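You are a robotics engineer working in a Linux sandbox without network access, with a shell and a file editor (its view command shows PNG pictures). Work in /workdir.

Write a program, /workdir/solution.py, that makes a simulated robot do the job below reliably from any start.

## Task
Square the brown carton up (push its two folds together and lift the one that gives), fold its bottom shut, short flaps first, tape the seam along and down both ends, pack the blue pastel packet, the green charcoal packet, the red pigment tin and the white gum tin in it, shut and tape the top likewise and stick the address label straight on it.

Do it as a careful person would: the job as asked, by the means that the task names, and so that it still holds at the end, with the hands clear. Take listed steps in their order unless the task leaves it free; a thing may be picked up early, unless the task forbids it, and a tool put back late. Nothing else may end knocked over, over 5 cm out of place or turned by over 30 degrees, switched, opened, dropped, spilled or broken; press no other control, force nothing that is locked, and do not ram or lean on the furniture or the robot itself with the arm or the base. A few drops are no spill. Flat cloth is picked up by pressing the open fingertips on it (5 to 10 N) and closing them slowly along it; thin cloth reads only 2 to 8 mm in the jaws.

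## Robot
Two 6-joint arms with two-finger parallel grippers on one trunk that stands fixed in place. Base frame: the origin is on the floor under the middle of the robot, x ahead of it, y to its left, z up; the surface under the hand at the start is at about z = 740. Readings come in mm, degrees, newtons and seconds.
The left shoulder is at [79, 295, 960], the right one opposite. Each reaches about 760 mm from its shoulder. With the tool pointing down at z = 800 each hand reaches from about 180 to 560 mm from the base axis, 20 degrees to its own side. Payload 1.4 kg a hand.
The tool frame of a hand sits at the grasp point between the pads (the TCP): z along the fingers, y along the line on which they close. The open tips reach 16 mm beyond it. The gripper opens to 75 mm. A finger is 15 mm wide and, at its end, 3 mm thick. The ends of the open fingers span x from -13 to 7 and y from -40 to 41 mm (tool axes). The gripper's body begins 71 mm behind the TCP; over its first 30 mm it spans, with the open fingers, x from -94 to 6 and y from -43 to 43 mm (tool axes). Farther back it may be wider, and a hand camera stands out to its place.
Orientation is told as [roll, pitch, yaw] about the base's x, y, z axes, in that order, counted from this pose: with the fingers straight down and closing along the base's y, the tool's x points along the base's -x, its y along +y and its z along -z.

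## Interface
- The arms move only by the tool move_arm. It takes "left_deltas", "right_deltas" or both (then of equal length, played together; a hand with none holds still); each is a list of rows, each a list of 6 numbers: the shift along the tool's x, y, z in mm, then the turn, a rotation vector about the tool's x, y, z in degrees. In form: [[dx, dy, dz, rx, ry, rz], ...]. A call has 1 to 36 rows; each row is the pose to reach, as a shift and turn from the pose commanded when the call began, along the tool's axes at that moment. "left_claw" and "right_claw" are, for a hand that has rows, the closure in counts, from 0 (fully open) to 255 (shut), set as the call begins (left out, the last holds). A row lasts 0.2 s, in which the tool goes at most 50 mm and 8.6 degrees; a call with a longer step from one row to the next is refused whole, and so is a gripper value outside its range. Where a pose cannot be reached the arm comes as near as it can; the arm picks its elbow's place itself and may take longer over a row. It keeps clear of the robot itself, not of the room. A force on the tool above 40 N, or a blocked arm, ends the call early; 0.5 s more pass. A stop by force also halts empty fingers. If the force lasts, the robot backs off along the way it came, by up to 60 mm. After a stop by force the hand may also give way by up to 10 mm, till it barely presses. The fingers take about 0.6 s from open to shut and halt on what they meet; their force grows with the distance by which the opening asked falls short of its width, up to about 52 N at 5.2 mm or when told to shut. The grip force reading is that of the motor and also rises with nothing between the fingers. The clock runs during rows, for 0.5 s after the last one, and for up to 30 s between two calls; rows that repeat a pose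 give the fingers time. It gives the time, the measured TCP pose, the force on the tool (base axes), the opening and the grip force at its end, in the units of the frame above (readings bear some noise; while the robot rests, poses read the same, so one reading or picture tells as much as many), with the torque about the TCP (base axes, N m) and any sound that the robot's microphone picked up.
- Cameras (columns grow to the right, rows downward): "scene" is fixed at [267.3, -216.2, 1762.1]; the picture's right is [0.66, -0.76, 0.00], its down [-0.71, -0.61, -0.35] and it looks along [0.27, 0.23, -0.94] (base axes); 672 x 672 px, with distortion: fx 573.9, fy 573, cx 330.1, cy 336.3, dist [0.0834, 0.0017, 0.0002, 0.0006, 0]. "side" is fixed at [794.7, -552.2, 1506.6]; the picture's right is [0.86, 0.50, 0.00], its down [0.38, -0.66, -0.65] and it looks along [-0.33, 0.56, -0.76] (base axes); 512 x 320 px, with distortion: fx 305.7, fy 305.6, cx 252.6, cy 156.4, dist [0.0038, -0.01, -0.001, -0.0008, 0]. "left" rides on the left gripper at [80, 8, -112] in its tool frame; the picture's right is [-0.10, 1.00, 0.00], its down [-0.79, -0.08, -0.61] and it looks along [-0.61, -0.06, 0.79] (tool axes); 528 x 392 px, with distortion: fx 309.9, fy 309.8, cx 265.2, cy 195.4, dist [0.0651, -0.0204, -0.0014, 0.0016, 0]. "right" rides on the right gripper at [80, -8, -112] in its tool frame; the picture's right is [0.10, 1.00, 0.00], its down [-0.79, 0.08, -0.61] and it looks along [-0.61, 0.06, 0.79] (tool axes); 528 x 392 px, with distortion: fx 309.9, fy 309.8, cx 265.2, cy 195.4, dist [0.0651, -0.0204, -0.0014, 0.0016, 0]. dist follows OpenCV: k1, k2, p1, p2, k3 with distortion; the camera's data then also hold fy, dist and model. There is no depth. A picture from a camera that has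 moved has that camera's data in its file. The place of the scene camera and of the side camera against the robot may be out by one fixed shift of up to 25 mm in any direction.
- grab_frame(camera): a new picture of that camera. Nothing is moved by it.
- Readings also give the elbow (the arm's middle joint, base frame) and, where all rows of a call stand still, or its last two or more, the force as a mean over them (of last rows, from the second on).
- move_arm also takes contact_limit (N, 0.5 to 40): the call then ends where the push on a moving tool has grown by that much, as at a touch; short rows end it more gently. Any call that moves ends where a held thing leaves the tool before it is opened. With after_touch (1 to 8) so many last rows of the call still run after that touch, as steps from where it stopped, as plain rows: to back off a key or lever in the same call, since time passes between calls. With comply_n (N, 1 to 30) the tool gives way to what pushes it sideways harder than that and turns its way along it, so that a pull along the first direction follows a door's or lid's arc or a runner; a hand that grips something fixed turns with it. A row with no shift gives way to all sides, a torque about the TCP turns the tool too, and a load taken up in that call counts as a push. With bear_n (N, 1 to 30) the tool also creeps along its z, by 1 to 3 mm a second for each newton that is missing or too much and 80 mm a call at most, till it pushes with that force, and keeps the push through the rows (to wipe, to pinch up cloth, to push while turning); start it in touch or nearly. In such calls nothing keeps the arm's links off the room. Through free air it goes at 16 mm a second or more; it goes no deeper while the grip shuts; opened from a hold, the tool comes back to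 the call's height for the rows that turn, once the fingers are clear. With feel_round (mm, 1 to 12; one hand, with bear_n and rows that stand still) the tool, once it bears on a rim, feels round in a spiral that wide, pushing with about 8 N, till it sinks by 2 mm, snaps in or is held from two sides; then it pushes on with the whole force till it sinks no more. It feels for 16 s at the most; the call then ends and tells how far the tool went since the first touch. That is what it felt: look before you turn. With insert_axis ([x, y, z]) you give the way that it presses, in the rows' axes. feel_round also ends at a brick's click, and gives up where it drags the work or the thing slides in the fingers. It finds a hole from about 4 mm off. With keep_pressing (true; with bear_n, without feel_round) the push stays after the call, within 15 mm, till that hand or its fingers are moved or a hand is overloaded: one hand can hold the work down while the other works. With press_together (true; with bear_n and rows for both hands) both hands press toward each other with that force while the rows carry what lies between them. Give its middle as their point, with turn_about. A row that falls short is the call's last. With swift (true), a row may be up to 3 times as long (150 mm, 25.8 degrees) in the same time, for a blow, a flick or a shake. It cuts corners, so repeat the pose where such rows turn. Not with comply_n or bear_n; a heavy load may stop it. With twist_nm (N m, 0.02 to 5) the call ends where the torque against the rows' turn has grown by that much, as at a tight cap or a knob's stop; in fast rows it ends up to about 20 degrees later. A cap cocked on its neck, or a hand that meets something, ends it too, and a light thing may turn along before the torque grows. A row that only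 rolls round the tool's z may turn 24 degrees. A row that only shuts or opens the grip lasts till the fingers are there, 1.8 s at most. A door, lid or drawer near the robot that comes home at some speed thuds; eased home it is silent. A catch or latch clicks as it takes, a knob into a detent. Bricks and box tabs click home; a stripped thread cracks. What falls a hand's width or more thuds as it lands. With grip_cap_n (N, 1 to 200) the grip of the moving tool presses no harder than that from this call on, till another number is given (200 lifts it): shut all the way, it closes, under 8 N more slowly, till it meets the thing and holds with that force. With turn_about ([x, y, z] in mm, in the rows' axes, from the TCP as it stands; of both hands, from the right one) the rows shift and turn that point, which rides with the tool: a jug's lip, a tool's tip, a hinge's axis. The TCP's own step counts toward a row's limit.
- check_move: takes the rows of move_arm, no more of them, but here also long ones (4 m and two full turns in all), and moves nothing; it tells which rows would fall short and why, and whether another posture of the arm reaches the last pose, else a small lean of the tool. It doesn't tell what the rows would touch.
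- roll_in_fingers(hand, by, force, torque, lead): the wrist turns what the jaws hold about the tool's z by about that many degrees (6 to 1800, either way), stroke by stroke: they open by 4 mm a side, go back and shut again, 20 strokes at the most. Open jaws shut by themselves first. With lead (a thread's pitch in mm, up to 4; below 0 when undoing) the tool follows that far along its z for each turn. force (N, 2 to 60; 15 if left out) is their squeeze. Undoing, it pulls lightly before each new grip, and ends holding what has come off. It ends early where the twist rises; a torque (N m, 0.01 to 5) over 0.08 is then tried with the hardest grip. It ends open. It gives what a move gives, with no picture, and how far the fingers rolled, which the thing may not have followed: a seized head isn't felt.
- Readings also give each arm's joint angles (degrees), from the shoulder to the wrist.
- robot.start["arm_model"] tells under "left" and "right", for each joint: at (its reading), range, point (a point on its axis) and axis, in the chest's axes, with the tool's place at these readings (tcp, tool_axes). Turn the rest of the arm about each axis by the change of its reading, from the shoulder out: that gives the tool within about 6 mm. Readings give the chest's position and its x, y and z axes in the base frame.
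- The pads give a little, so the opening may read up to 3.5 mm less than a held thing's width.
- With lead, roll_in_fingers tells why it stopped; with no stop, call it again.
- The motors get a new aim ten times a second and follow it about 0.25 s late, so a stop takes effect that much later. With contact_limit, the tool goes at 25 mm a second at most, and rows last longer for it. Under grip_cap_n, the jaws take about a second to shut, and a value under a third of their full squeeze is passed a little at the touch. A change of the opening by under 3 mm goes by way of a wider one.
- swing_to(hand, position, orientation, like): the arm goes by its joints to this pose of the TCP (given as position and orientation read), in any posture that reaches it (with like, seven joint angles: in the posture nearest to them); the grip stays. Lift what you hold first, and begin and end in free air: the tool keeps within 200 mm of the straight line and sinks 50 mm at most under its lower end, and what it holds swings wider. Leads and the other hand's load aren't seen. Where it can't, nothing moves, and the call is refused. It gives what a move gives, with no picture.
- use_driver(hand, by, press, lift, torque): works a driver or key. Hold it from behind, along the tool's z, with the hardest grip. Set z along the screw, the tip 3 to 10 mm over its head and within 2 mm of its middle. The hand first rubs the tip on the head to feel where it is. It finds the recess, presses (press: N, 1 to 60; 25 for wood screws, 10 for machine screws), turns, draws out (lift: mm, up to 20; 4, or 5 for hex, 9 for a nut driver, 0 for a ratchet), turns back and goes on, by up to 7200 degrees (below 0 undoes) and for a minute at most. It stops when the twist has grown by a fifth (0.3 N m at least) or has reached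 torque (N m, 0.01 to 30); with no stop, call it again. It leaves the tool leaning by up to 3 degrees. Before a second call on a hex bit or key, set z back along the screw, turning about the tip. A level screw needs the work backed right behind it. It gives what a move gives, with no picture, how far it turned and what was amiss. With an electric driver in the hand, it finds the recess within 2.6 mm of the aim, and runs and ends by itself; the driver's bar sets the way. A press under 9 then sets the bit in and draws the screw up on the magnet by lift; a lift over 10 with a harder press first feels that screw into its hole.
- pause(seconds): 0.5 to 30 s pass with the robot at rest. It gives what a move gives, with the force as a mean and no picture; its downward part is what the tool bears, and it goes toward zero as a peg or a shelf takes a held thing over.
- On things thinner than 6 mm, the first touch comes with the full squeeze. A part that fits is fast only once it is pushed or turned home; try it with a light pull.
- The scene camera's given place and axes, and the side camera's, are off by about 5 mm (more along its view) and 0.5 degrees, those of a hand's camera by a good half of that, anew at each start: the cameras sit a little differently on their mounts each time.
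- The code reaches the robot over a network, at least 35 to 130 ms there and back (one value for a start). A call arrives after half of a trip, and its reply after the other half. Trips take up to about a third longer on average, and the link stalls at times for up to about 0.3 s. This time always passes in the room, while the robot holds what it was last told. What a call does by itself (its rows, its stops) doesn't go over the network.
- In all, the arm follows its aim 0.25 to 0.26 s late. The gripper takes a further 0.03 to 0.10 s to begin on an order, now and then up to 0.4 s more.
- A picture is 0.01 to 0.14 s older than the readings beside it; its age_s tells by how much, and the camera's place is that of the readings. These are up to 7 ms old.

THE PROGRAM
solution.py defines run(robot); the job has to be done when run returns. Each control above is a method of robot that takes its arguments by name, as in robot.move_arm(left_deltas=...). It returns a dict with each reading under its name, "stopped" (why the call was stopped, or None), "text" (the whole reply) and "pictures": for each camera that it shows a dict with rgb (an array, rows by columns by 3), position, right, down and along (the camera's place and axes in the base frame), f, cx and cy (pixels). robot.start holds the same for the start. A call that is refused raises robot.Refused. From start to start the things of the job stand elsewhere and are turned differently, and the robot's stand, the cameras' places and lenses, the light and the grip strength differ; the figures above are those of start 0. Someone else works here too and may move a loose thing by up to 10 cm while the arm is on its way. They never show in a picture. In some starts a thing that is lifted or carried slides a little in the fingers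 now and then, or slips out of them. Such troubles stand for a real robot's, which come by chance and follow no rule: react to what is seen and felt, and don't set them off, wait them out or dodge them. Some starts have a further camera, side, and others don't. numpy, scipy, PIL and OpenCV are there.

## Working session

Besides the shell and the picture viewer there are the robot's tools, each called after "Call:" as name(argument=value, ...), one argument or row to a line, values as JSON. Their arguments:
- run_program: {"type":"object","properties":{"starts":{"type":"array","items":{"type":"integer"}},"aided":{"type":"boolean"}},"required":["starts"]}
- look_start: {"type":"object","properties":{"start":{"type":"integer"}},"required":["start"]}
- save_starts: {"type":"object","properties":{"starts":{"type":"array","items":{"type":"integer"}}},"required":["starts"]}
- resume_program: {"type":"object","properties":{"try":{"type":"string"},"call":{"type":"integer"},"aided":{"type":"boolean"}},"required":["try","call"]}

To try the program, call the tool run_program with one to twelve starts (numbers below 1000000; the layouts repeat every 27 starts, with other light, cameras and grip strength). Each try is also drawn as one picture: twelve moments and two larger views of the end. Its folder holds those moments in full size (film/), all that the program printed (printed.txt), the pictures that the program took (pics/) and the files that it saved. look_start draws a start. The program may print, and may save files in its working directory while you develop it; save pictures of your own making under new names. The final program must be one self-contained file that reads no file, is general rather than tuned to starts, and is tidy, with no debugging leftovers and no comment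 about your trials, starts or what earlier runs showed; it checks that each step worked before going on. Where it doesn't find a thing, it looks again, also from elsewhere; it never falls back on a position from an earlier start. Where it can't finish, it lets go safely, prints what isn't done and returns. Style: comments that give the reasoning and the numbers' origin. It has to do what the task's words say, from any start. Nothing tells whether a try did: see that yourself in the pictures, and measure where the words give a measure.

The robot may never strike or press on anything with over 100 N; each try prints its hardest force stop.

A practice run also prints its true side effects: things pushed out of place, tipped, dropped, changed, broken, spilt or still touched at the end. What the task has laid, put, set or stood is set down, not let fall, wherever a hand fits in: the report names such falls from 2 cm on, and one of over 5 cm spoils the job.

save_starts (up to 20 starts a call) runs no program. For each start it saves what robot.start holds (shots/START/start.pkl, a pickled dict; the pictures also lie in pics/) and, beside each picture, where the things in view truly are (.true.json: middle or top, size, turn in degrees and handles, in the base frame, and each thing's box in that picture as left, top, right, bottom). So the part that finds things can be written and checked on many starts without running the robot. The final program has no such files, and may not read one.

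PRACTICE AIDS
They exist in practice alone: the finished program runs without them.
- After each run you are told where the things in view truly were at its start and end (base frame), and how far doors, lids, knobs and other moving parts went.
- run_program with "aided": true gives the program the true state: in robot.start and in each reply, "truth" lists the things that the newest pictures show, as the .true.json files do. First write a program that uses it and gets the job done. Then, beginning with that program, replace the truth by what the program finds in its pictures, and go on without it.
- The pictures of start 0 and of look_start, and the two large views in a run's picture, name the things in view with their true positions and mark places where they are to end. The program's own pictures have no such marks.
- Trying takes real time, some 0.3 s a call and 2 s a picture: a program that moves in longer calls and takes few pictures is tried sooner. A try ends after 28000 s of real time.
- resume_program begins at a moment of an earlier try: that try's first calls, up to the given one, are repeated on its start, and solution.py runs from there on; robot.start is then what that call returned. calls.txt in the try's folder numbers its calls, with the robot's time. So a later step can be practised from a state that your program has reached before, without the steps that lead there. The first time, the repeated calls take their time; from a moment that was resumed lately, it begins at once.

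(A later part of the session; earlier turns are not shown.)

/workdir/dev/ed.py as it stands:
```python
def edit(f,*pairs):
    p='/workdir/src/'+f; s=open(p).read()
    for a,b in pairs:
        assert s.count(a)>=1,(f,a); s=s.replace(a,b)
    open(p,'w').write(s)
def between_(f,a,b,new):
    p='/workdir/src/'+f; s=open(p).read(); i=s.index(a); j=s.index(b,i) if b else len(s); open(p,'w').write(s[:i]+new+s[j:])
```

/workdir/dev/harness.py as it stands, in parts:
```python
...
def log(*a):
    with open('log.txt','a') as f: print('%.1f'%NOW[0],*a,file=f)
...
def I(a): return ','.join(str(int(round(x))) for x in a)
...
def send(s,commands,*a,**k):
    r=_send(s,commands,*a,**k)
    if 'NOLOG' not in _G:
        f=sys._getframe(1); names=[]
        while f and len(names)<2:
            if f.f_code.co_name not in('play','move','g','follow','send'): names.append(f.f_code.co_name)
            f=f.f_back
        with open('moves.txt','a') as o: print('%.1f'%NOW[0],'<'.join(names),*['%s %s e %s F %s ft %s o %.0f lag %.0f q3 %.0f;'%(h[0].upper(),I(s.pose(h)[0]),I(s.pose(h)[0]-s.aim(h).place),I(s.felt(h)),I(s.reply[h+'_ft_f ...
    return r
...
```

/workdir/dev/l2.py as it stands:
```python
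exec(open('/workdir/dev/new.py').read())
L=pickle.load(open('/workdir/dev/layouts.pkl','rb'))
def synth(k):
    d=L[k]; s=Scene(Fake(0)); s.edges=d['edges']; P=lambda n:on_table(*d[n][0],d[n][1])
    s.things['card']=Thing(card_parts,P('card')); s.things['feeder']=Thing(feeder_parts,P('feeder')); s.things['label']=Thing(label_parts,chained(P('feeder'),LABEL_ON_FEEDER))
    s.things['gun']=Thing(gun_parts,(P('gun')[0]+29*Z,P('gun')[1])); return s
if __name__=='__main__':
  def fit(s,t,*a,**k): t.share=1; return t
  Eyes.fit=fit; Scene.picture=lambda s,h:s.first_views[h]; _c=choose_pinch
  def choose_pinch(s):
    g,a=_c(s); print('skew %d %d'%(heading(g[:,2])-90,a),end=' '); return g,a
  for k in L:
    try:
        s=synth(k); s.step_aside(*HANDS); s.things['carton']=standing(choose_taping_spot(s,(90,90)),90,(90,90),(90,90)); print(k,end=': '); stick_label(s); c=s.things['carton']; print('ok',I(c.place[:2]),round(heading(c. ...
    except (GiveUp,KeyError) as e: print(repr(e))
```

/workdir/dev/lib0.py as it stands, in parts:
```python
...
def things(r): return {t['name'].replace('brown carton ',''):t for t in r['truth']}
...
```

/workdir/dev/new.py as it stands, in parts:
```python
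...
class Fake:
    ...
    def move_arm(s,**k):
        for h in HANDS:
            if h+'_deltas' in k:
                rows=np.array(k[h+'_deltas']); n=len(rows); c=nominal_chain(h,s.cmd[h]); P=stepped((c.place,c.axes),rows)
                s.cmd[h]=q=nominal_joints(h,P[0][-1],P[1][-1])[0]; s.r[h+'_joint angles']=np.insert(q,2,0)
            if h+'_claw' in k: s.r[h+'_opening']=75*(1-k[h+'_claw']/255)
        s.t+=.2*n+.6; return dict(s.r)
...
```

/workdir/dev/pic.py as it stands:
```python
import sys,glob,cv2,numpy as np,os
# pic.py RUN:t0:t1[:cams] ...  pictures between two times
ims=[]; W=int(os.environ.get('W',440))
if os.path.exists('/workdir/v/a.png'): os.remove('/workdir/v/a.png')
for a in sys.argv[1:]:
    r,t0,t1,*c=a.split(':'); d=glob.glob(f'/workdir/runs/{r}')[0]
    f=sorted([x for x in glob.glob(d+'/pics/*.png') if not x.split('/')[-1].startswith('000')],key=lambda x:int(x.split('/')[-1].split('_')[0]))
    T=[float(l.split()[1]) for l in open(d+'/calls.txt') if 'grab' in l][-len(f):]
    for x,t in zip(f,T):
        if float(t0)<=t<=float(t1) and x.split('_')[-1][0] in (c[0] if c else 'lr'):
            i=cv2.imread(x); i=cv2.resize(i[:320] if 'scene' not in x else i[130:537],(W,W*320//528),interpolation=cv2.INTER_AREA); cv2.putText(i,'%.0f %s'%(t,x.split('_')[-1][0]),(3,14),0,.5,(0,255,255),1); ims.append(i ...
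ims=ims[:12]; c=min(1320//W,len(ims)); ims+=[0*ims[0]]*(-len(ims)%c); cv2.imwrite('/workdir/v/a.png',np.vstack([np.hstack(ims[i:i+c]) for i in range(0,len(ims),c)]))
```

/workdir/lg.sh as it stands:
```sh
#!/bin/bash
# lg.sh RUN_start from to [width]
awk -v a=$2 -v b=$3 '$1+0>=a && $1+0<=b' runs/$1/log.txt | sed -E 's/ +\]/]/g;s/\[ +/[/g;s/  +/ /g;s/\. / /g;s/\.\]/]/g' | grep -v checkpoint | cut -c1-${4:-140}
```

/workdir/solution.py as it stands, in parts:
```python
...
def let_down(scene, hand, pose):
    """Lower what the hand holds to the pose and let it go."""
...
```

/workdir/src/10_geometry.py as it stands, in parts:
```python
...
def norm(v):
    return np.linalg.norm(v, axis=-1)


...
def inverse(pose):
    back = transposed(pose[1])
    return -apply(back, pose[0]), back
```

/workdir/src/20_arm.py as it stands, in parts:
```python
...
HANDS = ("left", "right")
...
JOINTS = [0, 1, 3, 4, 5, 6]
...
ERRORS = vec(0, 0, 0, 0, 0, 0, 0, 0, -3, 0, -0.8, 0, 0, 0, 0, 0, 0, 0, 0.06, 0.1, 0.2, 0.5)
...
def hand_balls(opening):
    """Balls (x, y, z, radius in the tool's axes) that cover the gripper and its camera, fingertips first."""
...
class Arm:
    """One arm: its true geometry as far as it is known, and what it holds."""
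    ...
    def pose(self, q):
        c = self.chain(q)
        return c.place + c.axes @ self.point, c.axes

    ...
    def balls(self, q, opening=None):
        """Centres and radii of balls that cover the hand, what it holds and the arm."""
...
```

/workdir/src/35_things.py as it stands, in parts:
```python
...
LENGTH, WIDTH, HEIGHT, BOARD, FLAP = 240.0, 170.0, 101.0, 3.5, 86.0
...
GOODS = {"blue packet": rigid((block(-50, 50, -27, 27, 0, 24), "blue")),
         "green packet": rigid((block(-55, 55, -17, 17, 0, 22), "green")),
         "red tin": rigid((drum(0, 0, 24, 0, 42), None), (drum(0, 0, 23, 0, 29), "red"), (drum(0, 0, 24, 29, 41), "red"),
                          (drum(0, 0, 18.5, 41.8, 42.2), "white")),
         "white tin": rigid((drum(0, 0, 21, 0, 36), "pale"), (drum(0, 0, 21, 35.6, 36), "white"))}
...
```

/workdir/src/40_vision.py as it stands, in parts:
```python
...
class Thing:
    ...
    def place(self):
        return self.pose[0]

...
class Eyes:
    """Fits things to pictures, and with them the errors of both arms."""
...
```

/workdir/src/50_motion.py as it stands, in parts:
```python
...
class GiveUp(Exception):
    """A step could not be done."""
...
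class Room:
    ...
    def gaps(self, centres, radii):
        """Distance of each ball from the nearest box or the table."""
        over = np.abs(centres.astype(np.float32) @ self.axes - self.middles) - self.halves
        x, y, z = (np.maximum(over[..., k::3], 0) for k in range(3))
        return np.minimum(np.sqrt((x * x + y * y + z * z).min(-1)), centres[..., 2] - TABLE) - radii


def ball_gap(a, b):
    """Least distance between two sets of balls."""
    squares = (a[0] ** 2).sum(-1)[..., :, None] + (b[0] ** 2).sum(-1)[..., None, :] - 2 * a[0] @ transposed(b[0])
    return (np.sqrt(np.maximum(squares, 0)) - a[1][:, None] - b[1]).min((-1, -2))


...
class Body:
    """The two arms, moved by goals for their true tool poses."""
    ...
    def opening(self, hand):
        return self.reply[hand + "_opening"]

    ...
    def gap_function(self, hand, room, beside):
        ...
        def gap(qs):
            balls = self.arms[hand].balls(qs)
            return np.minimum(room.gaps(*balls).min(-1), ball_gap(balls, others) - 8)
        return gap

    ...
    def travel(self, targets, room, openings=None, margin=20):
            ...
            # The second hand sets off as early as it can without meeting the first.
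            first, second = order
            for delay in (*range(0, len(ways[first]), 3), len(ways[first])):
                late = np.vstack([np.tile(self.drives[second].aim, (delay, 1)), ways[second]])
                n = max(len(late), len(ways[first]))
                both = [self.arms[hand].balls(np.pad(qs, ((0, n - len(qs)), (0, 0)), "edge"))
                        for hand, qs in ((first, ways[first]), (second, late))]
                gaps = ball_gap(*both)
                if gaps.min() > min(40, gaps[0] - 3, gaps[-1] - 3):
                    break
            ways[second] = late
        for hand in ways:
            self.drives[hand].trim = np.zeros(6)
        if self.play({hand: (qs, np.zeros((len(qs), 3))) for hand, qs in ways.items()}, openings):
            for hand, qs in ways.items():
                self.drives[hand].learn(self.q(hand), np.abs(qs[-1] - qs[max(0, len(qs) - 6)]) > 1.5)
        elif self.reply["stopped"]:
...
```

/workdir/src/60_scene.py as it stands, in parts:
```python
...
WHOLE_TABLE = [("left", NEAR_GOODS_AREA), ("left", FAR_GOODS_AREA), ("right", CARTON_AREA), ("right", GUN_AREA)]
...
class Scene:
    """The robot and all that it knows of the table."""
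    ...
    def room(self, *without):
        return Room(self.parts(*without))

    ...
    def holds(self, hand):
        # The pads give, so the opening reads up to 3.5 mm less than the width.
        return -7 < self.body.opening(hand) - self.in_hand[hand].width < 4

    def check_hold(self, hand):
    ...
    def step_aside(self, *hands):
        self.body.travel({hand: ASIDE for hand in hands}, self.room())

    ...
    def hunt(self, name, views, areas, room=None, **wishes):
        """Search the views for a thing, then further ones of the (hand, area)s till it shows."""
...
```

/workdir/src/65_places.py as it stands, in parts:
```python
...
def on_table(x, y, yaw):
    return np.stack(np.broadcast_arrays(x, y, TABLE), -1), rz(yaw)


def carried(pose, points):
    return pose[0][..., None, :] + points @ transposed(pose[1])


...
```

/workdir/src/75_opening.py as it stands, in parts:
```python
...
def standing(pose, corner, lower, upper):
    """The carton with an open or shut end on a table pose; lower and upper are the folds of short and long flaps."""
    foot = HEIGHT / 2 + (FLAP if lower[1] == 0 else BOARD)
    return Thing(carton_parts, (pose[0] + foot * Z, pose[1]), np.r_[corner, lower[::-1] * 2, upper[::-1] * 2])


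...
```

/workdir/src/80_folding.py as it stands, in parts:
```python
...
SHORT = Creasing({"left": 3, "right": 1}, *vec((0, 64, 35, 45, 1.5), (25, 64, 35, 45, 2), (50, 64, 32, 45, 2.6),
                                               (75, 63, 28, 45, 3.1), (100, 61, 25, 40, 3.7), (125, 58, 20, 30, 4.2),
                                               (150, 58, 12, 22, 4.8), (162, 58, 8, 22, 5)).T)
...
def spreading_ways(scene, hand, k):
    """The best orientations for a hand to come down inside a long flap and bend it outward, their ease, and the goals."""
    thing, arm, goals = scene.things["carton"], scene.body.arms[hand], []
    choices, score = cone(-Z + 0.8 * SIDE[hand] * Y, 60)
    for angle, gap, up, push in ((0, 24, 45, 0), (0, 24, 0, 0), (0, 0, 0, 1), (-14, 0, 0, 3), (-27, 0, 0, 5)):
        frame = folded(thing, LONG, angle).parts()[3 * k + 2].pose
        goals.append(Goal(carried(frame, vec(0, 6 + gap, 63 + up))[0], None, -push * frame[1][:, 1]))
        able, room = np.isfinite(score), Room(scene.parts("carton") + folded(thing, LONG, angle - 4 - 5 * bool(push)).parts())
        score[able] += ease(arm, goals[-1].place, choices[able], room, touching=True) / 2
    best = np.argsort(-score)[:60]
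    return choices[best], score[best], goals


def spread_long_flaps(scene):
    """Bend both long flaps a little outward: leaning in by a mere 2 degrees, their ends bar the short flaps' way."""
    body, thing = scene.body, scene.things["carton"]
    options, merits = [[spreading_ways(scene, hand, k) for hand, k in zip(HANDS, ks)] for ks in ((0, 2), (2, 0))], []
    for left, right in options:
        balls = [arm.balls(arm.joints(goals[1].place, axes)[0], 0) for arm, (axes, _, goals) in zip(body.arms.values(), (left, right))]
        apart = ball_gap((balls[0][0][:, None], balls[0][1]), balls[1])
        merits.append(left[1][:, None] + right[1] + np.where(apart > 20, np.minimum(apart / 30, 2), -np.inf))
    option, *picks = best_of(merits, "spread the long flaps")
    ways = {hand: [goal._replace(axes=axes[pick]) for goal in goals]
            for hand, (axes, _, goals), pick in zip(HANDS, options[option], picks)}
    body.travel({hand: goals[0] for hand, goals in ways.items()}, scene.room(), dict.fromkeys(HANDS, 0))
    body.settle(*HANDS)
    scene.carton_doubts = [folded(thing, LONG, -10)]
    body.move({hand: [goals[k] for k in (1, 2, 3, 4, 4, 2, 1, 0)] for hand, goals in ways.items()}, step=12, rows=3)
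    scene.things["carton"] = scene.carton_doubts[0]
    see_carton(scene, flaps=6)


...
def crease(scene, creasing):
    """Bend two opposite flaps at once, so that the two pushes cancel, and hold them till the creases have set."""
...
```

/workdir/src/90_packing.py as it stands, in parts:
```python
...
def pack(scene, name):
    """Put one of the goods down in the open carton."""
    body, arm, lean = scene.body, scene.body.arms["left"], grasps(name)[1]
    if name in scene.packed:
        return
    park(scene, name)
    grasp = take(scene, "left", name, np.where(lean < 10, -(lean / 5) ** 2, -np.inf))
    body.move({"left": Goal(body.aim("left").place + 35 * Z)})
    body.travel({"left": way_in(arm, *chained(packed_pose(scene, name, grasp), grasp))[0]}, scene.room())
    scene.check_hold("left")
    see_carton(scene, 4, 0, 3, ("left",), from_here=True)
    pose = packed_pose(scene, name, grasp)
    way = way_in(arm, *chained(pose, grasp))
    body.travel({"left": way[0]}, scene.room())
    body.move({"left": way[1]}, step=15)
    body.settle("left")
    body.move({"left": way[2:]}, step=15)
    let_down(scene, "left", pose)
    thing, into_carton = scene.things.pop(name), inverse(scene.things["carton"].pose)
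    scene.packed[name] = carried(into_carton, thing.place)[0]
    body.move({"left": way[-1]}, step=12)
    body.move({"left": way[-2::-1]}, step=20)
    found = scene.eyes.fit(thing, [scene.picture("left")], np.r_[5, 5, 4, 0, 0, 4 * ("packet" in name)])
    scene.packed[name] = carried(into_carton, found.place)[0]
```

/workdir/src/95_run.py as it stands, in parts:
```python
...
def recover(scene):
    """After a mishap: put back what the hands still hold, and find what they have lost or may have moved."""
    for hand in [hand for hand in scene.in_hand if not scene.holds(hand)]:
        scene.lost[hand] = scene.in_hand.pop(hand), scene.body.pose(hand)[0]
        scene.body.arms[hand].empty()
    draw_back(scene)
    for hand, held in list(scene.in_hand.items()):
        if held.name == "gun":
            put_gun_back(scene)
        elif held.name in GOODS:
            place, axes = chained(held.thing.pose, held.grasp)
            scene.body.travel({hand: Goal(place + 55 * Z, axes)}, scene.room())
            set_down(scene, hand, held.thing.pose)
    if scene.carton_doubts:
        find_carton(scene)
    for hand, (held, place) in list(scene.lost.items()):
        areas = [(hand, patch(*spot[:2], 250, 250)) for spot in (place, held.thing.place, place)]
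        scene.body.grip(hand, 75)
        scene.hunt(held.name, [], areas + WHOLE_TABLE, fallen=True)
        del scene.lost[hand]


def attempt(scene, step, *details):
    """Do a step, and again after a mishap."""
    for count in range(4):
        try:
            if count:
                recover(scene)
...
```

View /workdir/v/a.png

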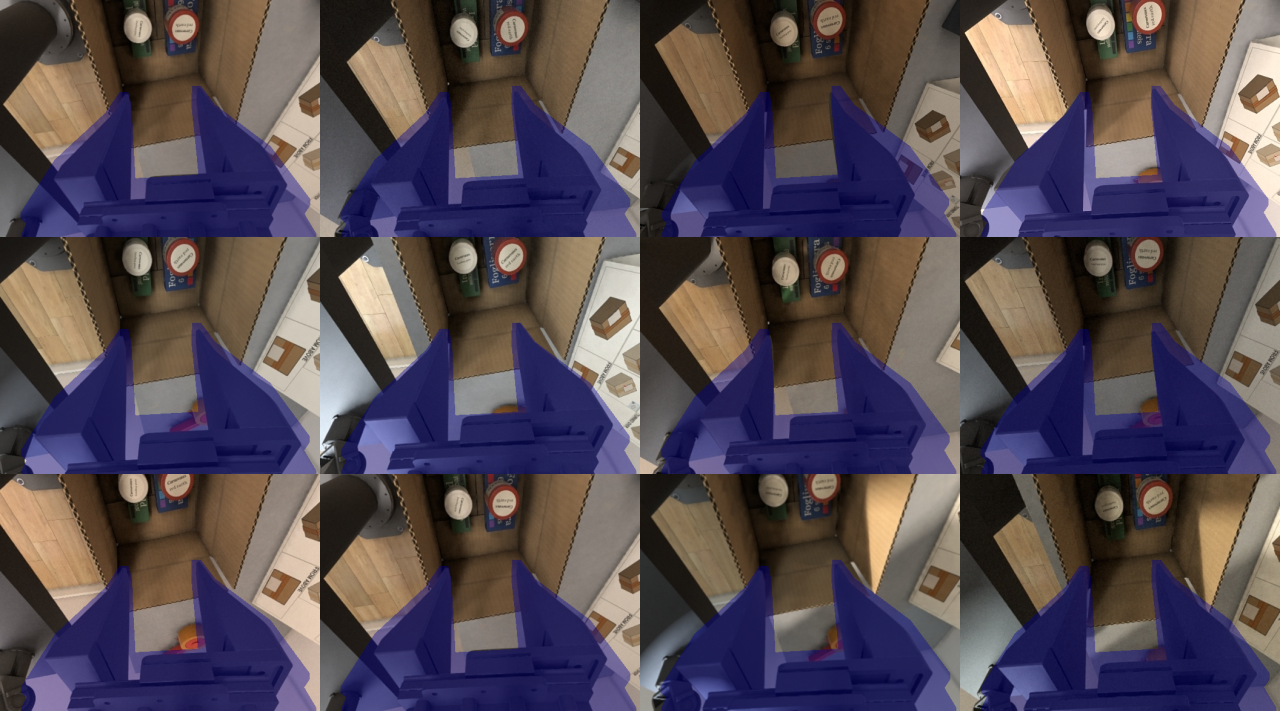

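```bash
cd /workdir && cat > /tmp/e.py <<'E'
exec(open('/workdir/dev/ed.py').read())
edit('60_scene.py',
('''        # The pads give, so the opening reads up to 3.5 mm less than the width.
        return -7 < self.body.opening(hand) - self.in_hand[hand].width < 4
''','''        # The pads give, so the opening reads up to 3.5 mm less than the width.  A stop can leave empty jaws at any width.
        return -7 < self.body.opening(hand) - self.in_hand[hand].width < 4 and self.body.reply[hand + "_gripper_force"] > 4
'''))
edit('90_packing.py',
('''    let_down(scene, "left", pose)
    thing, into_carton = scene.things.pop(name), inverse(scene.things["carton"].pose)
    scene.packed[name] = carried(into_carton, thing.place)[0]
''','''    held = scene.in_hand["left"]
    let_down(scene, "left", pose)
    # It counts as lost until it has been seen in its place.
    thing, scene.lost["left"] = scene.things.pop(name), (held, pose[0])
'''),
('''np.r_[5, 5, 4, 0, 0, 4 * ("packet" in name)])
    scene.packed[name] = carried(into_carton, found.place)[0]
''','''np.r_[5, 5, 4, 0, 0, 4 * ("packet" in name)], least=0.25)
    if not found.share:
        raise GiveUp(f"the {name} does not show in the carton")
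    scene.packed[name] = carried(inverse(scene.things["carton"].pose), found.place)[0]
    del scene.lost["left"]
'''))
edit('95_run.py',
('''        scene.hunt(held.name, [], areas + WHOLE_TABLE, fallen=True)
''','''        try:
            scene.hunt(held.name, [], areas + WHOLE_TABLE, fallen=True)
        except GiveUp:
            # What was lost over the open carton and is nowhere on the table has fallen into it.
            within = carried(inverse(scene.things["carton"].pose), place)[0]
            if not (held.name in GOODS and scene.turned_over and norm(within[:2]) < LENGTH / 2):
                raise
            scene.packed[held.name] = within
'''))
E
python /tmp/e.py; sed -i "s/o %.0f lag %.0f q3/o %.0f g %.0f lag %.0f q3/; s/s.opening(h),norm(nominal/s.opening(h),s.reply[h+'_gripper_force'],norm(nominal/" dev/harness.py; sed -i "s/if h+'_claw' in k: s.r\[h+'_opening'\]=75\*(1-k\[h+'_claw'\]\/255)/&; s.r[h+'_gripper_force']=20/" dev/new.py
cat > dev/t24.py <<'E'
exec(open('/workdir/dev/new.py').read())
import re
A={h:Arm(h) for h in HANDS}
for h in HANDS: A[h].errors=0*ERRORS
for f in sorted(glob.glob('/workdir/runs/0[67]*/log.txt')):
    last=None
    for l in open(f,errors='ignore'):
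        if '> ' in l: last=l.split()[2]
        if 'other arm' in l and 'STOP' in l:
            m=re.findall(r'array\(\[([^\]]*)\]',l)
            if len(m)<2: continue
            q=[np.array([float(x) for x in s.split(',')])[JOINTS] for s in m]
            B=[A[h].balls(x,0) for h,x in zip(HANDS,q)]
            D=cdist(B[0][0],B[1][0])-B[0][1][:,None]-B[1][1]; i,j=np.unravel_index(D.argmin(),D.shape)
            print(f.split('/')[-2],l.split()[0],last,re.findall('short by [\d.]+',l),'gap %.0f'%D.min(),i,j,B[0][1][i],B[1][1][j],q[0],q[1])
print(len(hand_balls(0)))
E
python dev/t24.py 2>/dev/null
```

```text
060_start1 1204.1 recover ['short by 9.0'] gap 45 31 46 20.0 25.0 [ 59.  32.  88.   8.  98. -79.] [ 4.  2. 96. 61. 97. 88.]
060_start1 1205.1 recover ['short by 28.0'] gap 39 31 46 20.0 25.0 [ 59.  32.  87.   8.  98. -79.] [ 4.  2. 96. 61. 97. 88.]
060_start1 1206.0 recover ['short by 12.0'] gap 38 31 46 20.0 25.0 [ 59.  32.  87.   8.  98. -79.] [ 4.  1. 97. 61. 97. 88.]
060_start1 1212.2 recover ['short by 13.0'] gap 24 36 8 7.0 4.0 [ 58.  38.  78.   2. 103. -84.] [  5. -16. 102.  62. 100.  87.]
060_start1 1213.3 recover ['short by 20.0'] gap 24 36 8 7.0 4.0 [ 58.  38.  78.   2. 103. -84.] [  5. -16. 102.  62. 100.  87.]
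060_start1 1214.3 recover ['short by 34.0'] gap 24 36 8 7.0 4.0 [ 58.  38.  78.   2. 103. -84.] [  5. -16. 102.  62. 100.  87.]
060_start13 992.6 take_gun ['short by 7.0'] gap 21 47 37 42.0 7.0 [ 13.  41.  93.  34.  26. -64.] [ 78.  31. 106. -42. 142. -40.]
060_start13 993.5 take_gun ['short by 16.0'] gap 25 47 37 42.0 7.0 [ 13.  41.  93.  34.  26. -63.] [ 78.  32. 106. -42. 142. -40.]
060_start13 998.4 take_gun ['short by 7.0'] gap 32 47 37 42.0 7.0 [ 13.  39.  93.  34.  34. -58.] [ 77.  28. 109. -43. 141. -32.]
060_start13 999.4 take_gun ['short by 22.0'] gap 33 47 37 42.0 7.0 [ 13.  39.  93.  34.  35. -58.] [ 77.  28. 109. -43. 142. -32.]
064_start18 280.9 press_open ['short by 17.0'] gap 35 34 56 7.0 42.0 [54. 18. 65. 64. 83. 22.] [ 31.  -5. 110.  67. 108.  -0.]
064_start18 283.6 press_open ['short by 8.0'] gap 41 2 37 3.0 7.0 [54. 17. 65. 64. 83. 22.] [ 41. -15. 119.  70. 105.   5.]
064_start22 1188.9 crease ['short by 20.0'] gap 49 34 56 7.0 42.0 [ 36.  19.  63.  79.  88. -73.] [ 44.  13.  94.  62. 110. -93.]
067_start19 399.7 carry_carton ['short by 6.0'] gap 33 55 56 42.0 42.0 [ 78.   2. 100.  70. 137. -56.] [ 65.  -8.  88.  78. 126. -70.]
067_start19 401.4 carry_carton ['short by 5.0'] gap 31 55 56 42.0 42.0 [ 78.   2. 100.  70. 137. -56.] [ 65.  -8.  89.  78. 127. -70.]
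067_start21 1205.9 carry_carton ['short by 17.0'] gap 52 56 2 42.0 3.0 [ 59.  40.  76.   6.  89. -91.] [11. -5. 83. 68. 77. 85.]
067_start21 1206.9 carry_carton ['short by 26.0'] gap 52 56 2 42.0 3.0 [ 59.  40.  76.   6.  89. -91.] [11. -5. 83. 68. 77. 85.]
067_start21 1208.9 carry_carton ['short by 7.0'] gap 54 41 0 7.0 3.0 [ 59.  40.  76.   6.  89. -91.] [ 8. -6. 86. 64. 76. 77.]
067_start5 380.8 crease ['short by 10.0'] gap 60 56 35 42.0 7.0 [ 64.   4.  99.  60. 132. -72.] [ 50.  -6.  89.  72. 122. -86.]
067_start5 674.5 carry_carton ['short by 29.0'] gap 59 55 34 42.0 7.0 [ 51.  -6. 111.  66. 104.  15.] [  50.   -1.   83.   55.   96. -112.]
067_start5 675.5 carry_carton ['short by 18.0'] gap 58 56 34 42.0 7.0 [ 51.  -6. 110.  66. 104.  15.] [  50.   -1.   83.   55.   96. -112.]
069_start7 910.5 crease ['short by 6.0'] gap 19 46 35 25.0 7.0 [34. 29. 68. 56. 64. 42.] [ 60.  10.  95.  79. 131. -55.]
069_start7 913.0 crease ['short by 18.0'] gap 20 46 35 25.0 7.0 [34. 28. 69. 55. 64. 39.] [ 60.  10.  95.  78. 130. -56.]
071_start51 308.3 crease ['short by 10.0'] gap 26 35 34 7.0 7.0 [ 76.  -5.  93.  75. 125.  28.] [  60.  -16.   89.   73.  101. -102.]
074_start33 240.3 press_open ['short by 16.0'] gap 37 36 56 7.0 42.0 [  42.   -3.   84.   65.   83. -110.] [ 50.   5.  90.  73. 118. -59.]
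078_start35 336.3 spread_long_flaps ['short by 12.0'] gap 31 37 3 7.0 3.0 [ 51.  29.  54.  69.  66. -70.] [ 22.   3.  48.  83.  67. -22.]
078_start36 279.5 press_open ['short by 8.0'] gap 28 36 56 7.0 42.0 [  41.  -10.   90.   60.   82. -111.] [ 53.   9.  82.  75. 115. -56.]
078_start36 280.4 press_open ['short by 29.0'] gap 28 36 56 7.0 42.0 [  41.  -10.   90.   60.   82. -111.] [ 53.   9.  82.  75. 116. -56.]
078_start36 281.5 press_open ['short by 14.0'] gap 28 36 56 7.0 42.0 [  41.  -10.   90.   60.   82. -111.] [ 53.   9.  82.  75. 116. -56.]
078_start40 237.4 press_open ['short by 34.0'] gap 42 23 35 11.0 7.0 [  39.   -8.   89.   62.   84. -110.] [ 55.   6.  85.  75. 114. -52.]
078_start40 852.6 spread_long_flaps ['short by 10.0'] gap 49 37 2 7.0 3.0 [ 52.  23.  84.  42.  71. -46.] [12. -7. 82. 68. 53. 26.]
078_start40 855.1 spread_long_flaps ['short by 3.0'] gap 52 37 2 7.0 3.0 [ 52.  23.  84.  42.  71. -46.] [12. -6. 80. 69. 53. 23.]
078_start40 855.8 recover [] gap 52 56 3 42.0 3.0 [ 52.  23.  84.  42.  71. -46.] [12. -6. 80. 70. 52. 22.]
078_start40 866.3 spread_long_flaps ['short by 20.0'] gap 58 56 3 42.0 3.0 [ 52.  23.  85.  42.  72. -46.] [16. -9. 79. 67. 53. -3.]
47
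```

```bash
cd /workdir && cat > /tmp/e.py <<'E'
exec(open('/workdir/dev/ed.py').read())
edit('50_motion.py',
('''            return np.minimum(room.gaps(*balls).min(-1), ball_gap(balls, others) - 8)
''','''            # The robot keeps its arms 25 to 50 mm apart, so that distance counts for less.
            return np.minimum(room.gaps(*balls).min(-1), 0.4 * (ball_gap(balls, others) - 12))
'''),
('gaps.min() > min(40, ','gaps.min() > min(65, '))
edit('80_folding.py',
('best = np.argsort(-score)[:60]','best = np.argsort(-score)[:400:4]'),
('np.where(apart > 20, np.minimum(apart / 30, 2), -np.inf)','np.where(apart > 30, np.minimum(apart / 15, 5), -np.inf)'))
E
python /tmp/e.py; cat > dev/t25.py <<'E'
__name__='x'; exec(open('/workdir/dev/l2.py').read())
def fit(s,t,*a,**k): t.share=1; return t
Eyes.fit=fit; Scene.picture=lambda s,h:s.first_views[h]; log=lambda *a:None
_q=Body.q; Body.q=lambda s,h:s.drives[h].aim if hasattr(s,'drives') else _q(s,h)
G=[]; _p=Body.play
def play(s,ways,*a,**k):
    n=max(len(w[0]) for w in ways.values()); Q={h:np.pad(ways[h][0],((0,n-len(ways[h][0])),(0,0)),'edge') if h in ways else np.tile(s.drives[h].aim,(n,1)) for h in HANDS}
    G.append(ball_gap(*[s.arms[h].balls(Q[h]) for h in HANDS]).min()); return _p(s,ways,*a,**k)
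Body.play=play
_b=best_of; SC=[]
def best_of(sc,what):
    k=_b(sc,what); SC.append((what,np.asarray(sc)[k],k)); return k
for k in (list(L) if len(sys.argv)<2 else map(int,sys.argv[1:])):
    s=synth(k); s.step_aside(*HANDS); x=max(390,s.edges[0]+92); fs=on_table(x,300-np.sqrt(520**2-(x-60)**2),-90); o='%2d x %d '%(k,x)
    for dy,lower,go in((-45,(0,0),0),(45,(0,0),0),(100,(90,90),0),(-60,(90,90),0)):
        s.step_aside(*HANDS); s.things['carton']=standing((fs[0]+dy*Y,fs[1]),88,lower,(0,0)); SC.clear(); G.clear()
        try:
            t=time.time(); spread_long_flaps(s)
            o+=' | spread %d %.1f gaps %s %.0fs'%(SC[0][2][0],SC[0][1],I(G[:2]),time.time()-t); SC.clear(); G.clear()
            crease(s,SHORT); o+=' cr %d %d'%(G[0],min(G[1:]))
        except GiveUp as e: o+=' FAIL '+str(e)
    print(o,flush=True)
E
python dev/t25.py 0 5 11 & python dev/t25.py 24 9 13; wait
```

```text
24 x 434  | spread 0 2.3 gaps 46,46 2s cr 231 33 | spread 1 2.3 gaps 45,45 2s cr 222 31 | spread 0 3.5 gaps 63,63 2s cr 97 31 | spread 0 3.9 gaps 69,69 2s cr 213 31
 0 x 390  | spread 0 3.3 gaps 56,56 2s cr 216 31 | spread 0 3.5 gaps 56,56 2s cr 204 31 | spread 0 4.4 gaps 68,68 2s cr 222 31 | spread 0 3.6 gaps 60,62 2s cr 222 31
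 5 x 478  | spread 0 1.5 gaps 34,32 2s cr 231 33 | spread 0 1.6 gaps 43,43 2s cr 239 28 | spread 1 2.6 gaps 45,45 2s cr 217 30 | spread 0 1.9 gaps 38,37 2s cr 222 31
 9 x 390  | spread 0 3.3 gaps 56,56 2s cr 216 31 | spread 0 3.5 gaps 56,56 2s cr 204 31 | spread 0 4.4 gaps 68,68 2s cr 222 31 | spread 0 3.6 gaps 60,62 2s cr 222 31
11 x 418  | spread 0 2.6 gaps 57,57 2s cr 227 34 | spread 0 3.2 gaps 58,58 2s cr 193 31 | spread 0 3.7 gaps 65,65 2s cr 190 31 | spread 0 4.2 gaps 69,69 2s cr 213 31
13 x 390  | spread 0 3.3 gaps 56,56 2s cr 216 31 | spread 0 3.5 gaps 56,56 2s cr 204 31 | spread 0 4.4 gaps 68,68 2s cr 222 31 | spread 0 3.6 gaps 60,62 2s cr 222 31
```

```bash
cd /workdir && cat src/87_taping.py; grep -a -B12 -A3 "not on the seam" runs/078_start40/log.txt | cut -c1-200
```

```text
# ---------------------------------------------------------------- taping

NOSE_DOWN = np.array([-Z, X, -Y]).T
# The roller's way round the carton: its place along the seam and over the carton's middle, the lean of the gun's
# handle toward the left end, and its push along the seam and up.  It has a radius of 12 mm and lays the tape where it
# presses with over 3 N.  The arm is too soft to follow an edge, so each push fades out toward a place just round it.
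RollerKey = namedtuple("RollerKey", "along height lean push lift")
FIRST_HALF = [RollerKey(*key) for key in ((160, 10, -20, 0, 0), (141, 3, -20, 0, 0), (135.5, 2, -20, -5, 0),
                                          (135.5, 42, -15, -5, 0), (109, 70, -10, 0, 0), (94, 66, -8, 0, -6.5),
                                          (-20, 66, 0, 0, -6.5))]
# At the left end the gun leans far over, and the wrist gives by some 7 mm under the push.
SECOND_HALF = [RollerKey(*key) for key in ((-60, 66, 22, 0, -6), (-92, 66, 46, 0, -5.5), (-141, 29, 50, 0, 0),
                                           (-129, 27, 50, 4.5, 0), (-129, 24, 50, 4.5, -0.5), (-129, -1, 50, 4.5, -1))]
# Tipped back up, the gun brings its blade on to the tape.
CUT, CLEAR = RollerKey(-129, 0, 28, 3, 0), RollerKey(-160, 10, 42, 0, 0)
# Where the left fingertips hold the flaps down: astride the seam, and then on the far flap alone.
ON_SEAM, HOLDING_PUSH, SIDE_PUSH = vec(-80, 0, HEIGHT / 2 + BOARD), 15, vec(-3, 0, -16)


def roller_goal(pose, key, grasp):
    """The right hand's goal for a key of the roller's way, with the carton at a pose."""
    place, axes = chained(pose, (vec(key.along, 0, key.height), about(1, -key.lean) @ NOSE_DOWN @ grasp[1]))
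    return Goal(place, axes, pose[1] @ vec(key.push, 0, key.lift))


def seam_holds(pose):
    return [chained(pose, (ON_SEAM, about(1, -lean) @ DOWN)) for lean in (36, 30, 42, 24, 50)]


def choose_taping_spot(scene, lower):
    """Where the right hand can lead the gun along the whole seam while the left one holds the carton."""
    x, y, yaw = grid(np.arange(370, 540, 10.0), np.arange(-170, 20, 15.0), np.arange(-50, -25, 4.0))
    spots, arms = on_table(x, y, yaw), scene.body.arms
    poses, others = standing(spots, 90, lower, (90, 90)).pose, scene.parts("carton", "gun", *GOODS)
    gunner, room = holding_gun(copy(arms["right"]), TAPING_GRASP), Room(others, Room.CLOSE_GUARD)
    rolling = np.min([ease(gunner, *roller_goal(poses, key, TAPING_GRASP)[:2], room, HANDLE)
                      for key in (*FIRST_HALF[::2], *SECOND_HALF[1::4], CUT, CLEAR)], 0)
    holding = np.max([ease(arms["left"], *hold, Room(others), 75) for hold in seam_holds(poses)], 0)
    outline = carried(spots, FOOTPRINT)
    spare = np.minimum(free_plan([corners_of(part) for part in others])(outline).min(-1) - 30,
                       outline[..., 0].min(-1) - scene.edges[0] + 30)
    # Near the middle, both hands also reach the long flaps and the end walls well.
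    liking = -((x - 420) / 130) ** 2 - ((y + 70) / 80) ** 2 - ((yaw + 40) / 22) ** 2
    k = best_of(2 * rolling + holding + np.minimum(spare, 0) / 8 + liking, "tape the carton")
    return spots[0][k], spots[1][k]


def side_holds(scene, grasp):
    """Goals at which the shut left fingertips press on the far flap, clear of the gun's further way.

    The best comes first; each further one leaves more room between the right hand and the left arm.
    """
    left, right, pose = *scene.body.arms.values(), scene.things["carton"].pose
    postures = np.array([right.joints(*roller_goal(pose, key, grasp)[:2])[0] for key in (FIRST_HALF[-1], *SECOND_HALF, CUT)])
    gunners, wrists = [right.balls(q) for q in postures], right.chain(postures)
    (axes, liking), alongs = cone(-Z, 76, 4000), np.arange(-90, 40, 30)
    places = carried(pose, vec(*[(along, 65, ON_SEAM[2]) for along in alongs]))
    # Held down near its middle, the carton is the least apt to turn.
    scores = np.array([ease(left, place, axes, scene.room(), touching=True) + liking / 2 - abs(along) / 150
                       for place, along in zip(places, alongs)])
    elbow_room = np.zeros(scores.shape)
    for place, score, room in zip(places, scores, elbow_room):
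        able = np.isfinite(score)
        q, raised = (left.joints(place + up * Z, axes[able])[0] for up in (0, 25))
        down = left.balls(q, 0)
        gaps = np.min([ball_gap(left.balls(raised, 0), gunners[0]), *[ball_gap(down, gunner) for gunner in gunners]], 0)
        room[able] = cdist(left.chain(q).points[:, 2], wrists.place + wrists.axes @ vec(-44, 0, -81)).min(1)
        # The robot keeps a hand some 170 mm from the other arm's elbow.
        score[able] += np.where(gaps > 8, np.minimum(gaps / 12, 3) + np.minimum(room[able] - 200, 0) / 20, -np.inf)
    while np.isfinite(scores).any():
        i, k = best_of(scores, "hold the carton beside the gun")
        yield Goal(places[i], axes[k], pose[1] @ SIDE_PUSH)
        scores[elbow_room < elbow_room[i, k] + 10] = -np.inf


def tape_seam(scene):
    """Run tape up the right end, along the seam and down the left end, and cut it."""
    body, arm = scene.body, scene.body.arms["right"]
    fetch_gun(scene)

    def roller(*keys):
        return [roller_goal(scene.things["carton"].pose, key, grasp) for key in keys]

    def roll(key, hold=None):
        """Go on to a key.  Gives the roller's place in the carton's axes."""
        goals = {"right": roller(key)[0]}
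        if hold:
            # The left hand takes up much of the roller's push, which the table's friction alone would barely hold.
            goals["left"] = hold._replace(force=hold.force - goals["right"].force * vec(0.6, 0.6, 0.5))
        body.move(goals, step=8, rows=4)
        scene.check_hold("right")
        carton = scene.things["carton"]
        place = carried(inverse(carton.pose), body.pose("right")[0])[0]
        # Well below the top edge, the roller feels where an end wall really is.
        inward = np.sign(key.push) * (place[2] < 45)
        further = max(0, (place[0] - key.along) * inward - 3) * inward
        scene.things["carton"] = carton.changed(np.r_[further * carton.axes[:, 0], np.zeros(12)])
        return place

    def check_on_seam(place):
        if abs(place[1]) > 18 or abs(place[2] - FIRST_HALF[-1].height) > 14:
            raise GiveUp("the roller is not on the seam")

    def let_go(hold):
        body.move({"left": [Goal(hold.place + 5 * Z), Goal(hold.place + 40 * Z)]}, rows=2)

    grasp = TAPING_GRASP
    body.travel({"right": roller(RollerKey(170, 105, -2, 0, 0))[0]}, scene.room())
    scene.check_hold("right")
    grasp = true_grasp(scene)
    scene.in_hand["right"] = scene.in_hand["right"]._replace(grasp=grasp)
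    holding_gun(arm, grasp)
    if norm(pose_step(TAPING_GRASP, grasp)[3:]) > 10:
        raise GiveUp("the gun has turned in the fingers")
    carton = see_carton(scene, hands=("left", "left"))

    holds = seam_holds(carton.pose)
    hold = Goal(*holds[best_of([ease(body.arms["left"], place[None], axes[None], scene.room("carton"), 75)[0]
                                for place, axes in holds], "hold the seam")[0]], -HOLDING_PUSH * Z)
    body.travel({"left": Goal(hold.place + 80 * Z, hold.axes)}, scene.room(), {"left": 75})
    body.settle("left")
    scene.carton_doubts = [carton, folded(carton, LONG, 90)]
    body.move({"left": [Goal(hold.place + 42 * Z), Goal(hold.place + 20 * Z, None, -5 * Z), hold]}, rows=3)
    scene.things["carton"] = scene.carton_doubts[-1]

    body.move({"right": roller(RollerKey(175, 60, -15, 0, 0), FIRST_HALF[0])}, step=15)
    body.settle("right")
    body.heard.clear()
    for key in FIRST_HALF[1:]:
        place = roll(key, hold)
        if key.lift:
            check_on_seam(place)

    # While the roller keeps the flaps down, the left hand looks at the carton again and gets out of the gun's way.
    let_go(hold)
    carton = see_carton(scene, 8, 0, 0, ("left",))
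    scene.carton_doubts = [carton]
    check_on_seam(carried(inverse(carton.pose), body.pose("right")[0])[0])
    body.grip("left", 0)
    for hold in side_holds(scene, grasp):
        body.travel({"left": Goal(hold.place + 25 * Z, hold.axes)}, scene.room())
        body.move({"left": [Goal(hold.place + 4 * Z), hold]}, rows=3)
        if body.allowed("right", roller(*SECOND_HALF, CUT, CLEAR)):
            break
        let_go(hold)
    else:
        hold = None
        scene.step_aside("left")
    for key in SECOND_HALF:
        place = roll(key)
    if place[2] > 25:
        raise GiveUp("the roller did not come down the end wall")
    for lean in (CUT.lean, CUT.lean - 10, CUT.lean - 20):
        if "snap" not in body.heard:
            roll(CUT._replace(lean=lean))
    roll(CLEAR)
    if hold:
        let_go(hold)
    put_gun_back(scene)


def tape_shows(scene, hand):
    """Whether tape lies along that hand's half of the seam and down its end: it is more orange than the board beside it."""
    carton, s, views = scene.things["carton"], SIDE[hand], []
    points = vec(*[(s * along, 0, HEIGHT / 2 + BOARD) for along in range(5, 116, 10)],
                 *[(s * (LENGTH / 2 + BOARD), 0, HEIGHT / 2 - down) for down in range(6, 27, 4)])
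    on_top, (taped, bare) = np.arange(len(points)) < 12, np.zeros((2, len(points)), bool)
    # Aimed low and a little into the end wall, the camera has to come round to face it.
    aims = carried(carton.pose, points - np.outer(~on_top, vec(8 * s, 0, 30)))
    scene.step_aside(other(hand))
    for _ in range(5):
        views.append(view := scene.look(hand, aims[~taped], distances=(220, 360), unlike=views))
        found, camera = scene.eyes.fit(carton, [view], sliding(carton, 4, 2)), scene.eyes.camera(view)
        pixels, depth = view.project(camera, carried(found.pose, points[:, None] + np.outer(np.arange(-54, 55, 9), Y)))
        warm = np.where(view.shows(pixels, depth), tones(view.sample(view.image, pixels)[..., :3])[1], np.nan)
        # The tape is 48 mm wide, so it covers the seam well with its middle up to 18 mm to either side.
        stands_out = np.array([warm[:, k - 1:k + 2].min(1) - (warm[:, k - 4] + warm[:, k + 4]) / 2 for k in range(4, 9)])
        facing = unit(carried(inverse(found.pose), camera[0])[0] - points[-1])[0] * s
        # Its redness stands out by about 0.5 in the light, and by much less on a wall in the shade.
        taped |= (stands_out > np.where(on_top, 0.2, 0.06)).any(0) & (on_top | (facing > 0.15))
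        bare = (bare | on_top | np.isfinite(stands_out).all(0) & (facing > 0.3)) & ~taped
        if min(taped[on_top].mean(), taped[~on_top].mean()) > 0.8:
            break
    return bare[on_top].mean() < 0.2 and bare[~on_top].mean() < 0.6
1025.8 > tape_seam
1025.8 > take_gun
1031.9 fit 1 share 0.78 [ 568.7 -536.5  769. ] 44.7 moved [-0.4 -2.6  0. ] 
1053.1 fit 2 share 0.58 [ 579.2 -241.3 1088.9] -158.3 moved [0. 0. 0.] [ 7.4 -0.6  0.8  0.9  1.  -0.9]
1059.0 fit 2 share 0.77 [453.1 -71.3 794. ] -55.0 moved [-0.6  0.2  0. ] [ 91.9  90.   90.   90.   90.   50.4  87.4  52.4 104.5]
1074.5 heard rip
1076.3 heard rip
1079.2 heard rip
1082.8 heard rip, rip, rip
1086.6 fit 1 share 0.65 [455.1 -69.3 794. ] -54.3 moved [3.3 0.1 0. ] [ 91.9  90.   90.   90.   90.   90.   87.4  90.  104.5]
1086.6 fit 1 share 0.48 [456.8 -70.5 794. ] -54.3 moved [3.7 0.7 0. ] [ 91.9  90.   90.   90.   90.   50.4  87.4  52.4 104.5]
1086.6 fit 1 share 0.65 [455.4 -69.6 794. ] -54.3 moved [2.3 1.7 0. ] [ 91.9  90.   90.   90.   90.   90.   87.4  90.  104.5]
1086.6 ! tape_seam the roller is not on the seam
1086.6 > recover
1091.4 heard snap
1097.4 > put_gun
```

```bash
cd /workdir && awk '$1>1058&&$1<1100' runs/078_start40/moves.txt | cut -c1-220; grep -a -A14 "^1086.6 ! tape" runs/078_start40/log.txt | cut -c1-200;  ./lg.sh 078_start40 960 1026 200;  W=400 python dev/pic.py 078_start40:1055:1135:lr
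```

```text
1059.0 travel<look L 495,144,1009 e 2,-2,-1 F -1,1,0 ft -6,1,-3 o 0 lag 4 q3 68;
1061.2 travel<tape_seam L 404,-7,925 e -4,-1,-3 F 0,0,2 ft 4,-3,0 o 74 lag 14 q3 98;
1062.2 settle<tape_seam L 411,-8,932 e 4,-2,4 F 0,1,0 ft 3,-3,0 o 74 lag 10 q3 98;
1063.2 settle<tape_seam L 404,-7,929 e -4,-1,1 F 0,0,-1 ft -4,3,-2 o 74 lag 4 q3 98;
1064.2 settle<tape_seam L 413,-7,932 e 6,-1,4 F 2,-1,-2 ft -4,3,-1 o 74 lag 11 q3 98;
1066.6 tape_seam<tape_shut L 409,1,845 e 2,6,-3 F 2,-1,-18 ft 0,1,16 o 74 lag 84 q3 109;
1068.7 tape_seam<tape_shut R 542,-201,801 e -3,1,-3 F -1,-1,2 ft 2,1,-2 o 22 lag 18 q3 107;
1069.8 settle<tape_seam R 545,-200,805 e 0,2,1 F -1,-1,2 ft 6,0,-6 o 22 lag 47 q3 107;
1070.7 settle<tape_seam R 544,-203,802 e -1,-1,-2 F -2,-1,0 ft 6,-1,-6 o 22 lag 38 q3 108;
1071.7 settle<tape_seam R 548,-202,807 e 3,0,3 F -1,-1,2 ft -5,2,-3 o 22 lag 32 q3 107;
1073.1 roll<tape_seam R 538,-187,800 e 4,-1,3 F 1,1,0 ft 5,-2,-5 o 22 lag 44 q3 112; L 409,0,844 e 2,6,-4 F 2,-1,-17 ft -1,0,16 o 74 lag 83 q3 110;
1074.5 roll<tape_seam R 529,-177,799 e -2,5,3 F -1,6,-1 ft 8,-5,-5 o 22 lag 43 q3 113; L 409,0,845 e 2,5,-3 F 3,-3,-17 ft -2,3,16 o 74 lag 66 q3 110;
1076.3 roll<tape_seam R 528,-178,836 e -2,2,0 F -1,5,-2 ft 1,-3,-5 o 22 lag 42 q3 113; L 409,0,845 e 2,5,-3 F 3,-3,-17 ft -1,2,14 o 74 lag 66 q3 110;
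1077.9 roll<tape_seam R 516,-160,863 e 1,-2,-1 F 1,1,-3 ft 5,-1,-3 o 22 lag 35 q3 116; L 409,1,844 e 2,6,-4 F 2,-1,-17 ft -1,0,16 o 74 lag 83 q3 110;
1079.2 roll<tape_seam R 505,-157,847 e 0,-11,-13 F 2,3,-8 ft 5,-1,1 o 22 lag 7 q3 120; L 410,-1,845 e 3,5,-3 F 2,-1,-15 ft 1,0,10 o 74 lag 68 q3 110;
1082.8 roll<tape_seam R 438,-66,846 e -3,-13,-14 F 1,1,-7 ft 4,0,1 o 22 lag 16 q3 131; L 410,0,845 e 2,6,-3 F 2,-2,-15 ft 0,0,12 o 74 lag 67 q3 110;
1084.4 let_go<tape_seam L 415,-6,897 e 7,0,9 F -2,2,3 ft 0,-1,-2 o 74 lag 11 q3 104;
1086.6 travel<look L 324,99,1031 e 3,0,5 F -1,2,3 ft 0,0,-2 o 74 lag 9 q3 88;
1087.8 draw_back<recover L 326,99,1032 e 2,0,1 F 0,1,4 ft 0,0,-2 o 74 lag 14 q3 88; R 440,-69,847 e 3,-2,1 F 3,2,-6 ft 0,0,-1 o 22 lag 18 q3 131;
1088.9 grip<draw_back L 327,98,1033 e 3,0,2 F 0,1,4 ft 0,0,-2 o 74 lag 13 q3 88;
1091.4 draw_back<recover L 298,121,1093 e 4,-1,3 F 0,1,1 ft 1,-1,3 o 74 lag 3 q3 92; R 445,-71,937 e 8,-1,8 F -2,-2,2 ft 3,1,-2 o 22 lag 47 q3 135;
1097.4 travel<put_gun_back L 288,557,1090 e 0,4,2 F 1,2,-3 ft 1,0,3 o 74 lag 7 q3 95; R 566,-542,833 e -3,-6,-6 F 0,0,0 ft -6,8,-4 o 22 lag 11 q3 53;
1099.0 put_gun<put_gun_back R 563,-538,777 e -5,-2,-6 F 0,0,-1 ft 0,0,-4 o 22 lag 6 q3 59;
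1086.6 ! tape_seam the roller is not on the seam
1086.6 > recover
1091.4 heard snap
1097.4 > put_gun
1107.5 fit 1 share 0.77 [ 568.  -540.9  769. ] 43.7 moved [-0.7 -4.4  0. ] 
1107.5 > find_carton
1119.4 fit 2 share 0.64 [449.7 -71.3 794. ] -54.7 moved [-5.4 -2.   0. ] [ 91.9  90.   90.   90.   90.   86.4  80.6  82.6 101.4]
1119.4 fit 2 share 0.64 [449.5 -71.1 794. ] -54.7 moved [-0.5 -7.1  0. ] [ 91.9  90.   90.   90.   90.   86.3  80.6  82.6 101.6]
1134.0 fit 4 share 0.62 [449.7 -70.  794. ] -54.7 moved [-5.5 -0.7  0. ] [ 91.8  90.   90.   90.   90.   85.2  78.   83.8 103.2]
1134.0 fit 4 share 0.62 [449.5 -69.9 794. ] -54.7 moved [-0.5 -5.9  0. ] [ 91.8  90.   90.   90.   90.   85.3  78.5  83.9 103.1]
1134.0 > tape_seam
1134.0 > take_gun
1139.2 fit 1 share 0.75 [ 567.3 -541.9  769. ] 43.5 moved [-0.7 -1.1  0. ] 
1163.5 fit 2 share 0.57 [ 572.7 -238.8 1090.6] -158.6 moved [0. 0. 0.] [ 4.5 -0.8  1.7  0.3  0.2 -0.9]
1172.6 fit 2 share 0.63 [452.2 -69.8 794. ] -54.5 moved [2.7 0.1 0. ] [ 92.   90.   90.   90.   90.   88.6  78.4  88.6 106.3]
966.3 fit 2 share 0.69 [450.6 -68.8 794] -55.0 moved [-9.4 -3.8 0] [92.2 90 90 90 90 -5.8 85.8 -5.4 104]
966.3 fit 2 share 0.69 [449.6 -69.1 794] -55.0 moved [-3.5 -2.4 0] [92.2 90 90 90 90 -5.8 85.8 -5.4 104]
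966.3 > carry_carton
987.5 fit 2 share 0.61 [451.8 -68.2 794] -54.8 moved [-8.2 -3.2 0] [92.5 90 90 90 90 -5.8 85.8 -5.4 104]
987.5 fit 2 share 0.61 [450.4 -68.7 794] -54.8 moved [-0.2 0.1 0] [92.5 90 90 90 90 -5.8 85.8 -5.4 104]
987.5 > crease
1025.8 fit 2 share 0.78 [453.7 -71.4 794] -54.7 moved [1.9 -3.2 0] [91.8 90 90 90 90 50.9 87.4 52.7 104.3]
1025.8 fit 2 share 0.70 [454.2 -71 794] -54.7 moved [2.5 -2.8 0] [91.8 90 90 90 90 41.3 87.3 52.8 104.6]
1025.8 fit 2 share 0.66 [452.7 -71.9 794] -54.7 moved [0.9 -3.7 0] [92 90 90 90 90 51.3 86.9 22.8 104.2]
1025.8 fit 2 share 0.55 [452.4 -71.8 794] -54.7 moved [0.6 -3.6 0] [92.1 90 90 90 90 -3.5 87.3 22.7 104.7]
1025.8 fold the long top flaps | c 449,-62,792 hd -53 up 0,100,0 bbf=90 btf=52.6 ftf=52.7 lbf=93.9 ltf=103.9 lw=88.1 rtf=88.8
1025.8 > tape_seam
1025.8 > take_gun
```

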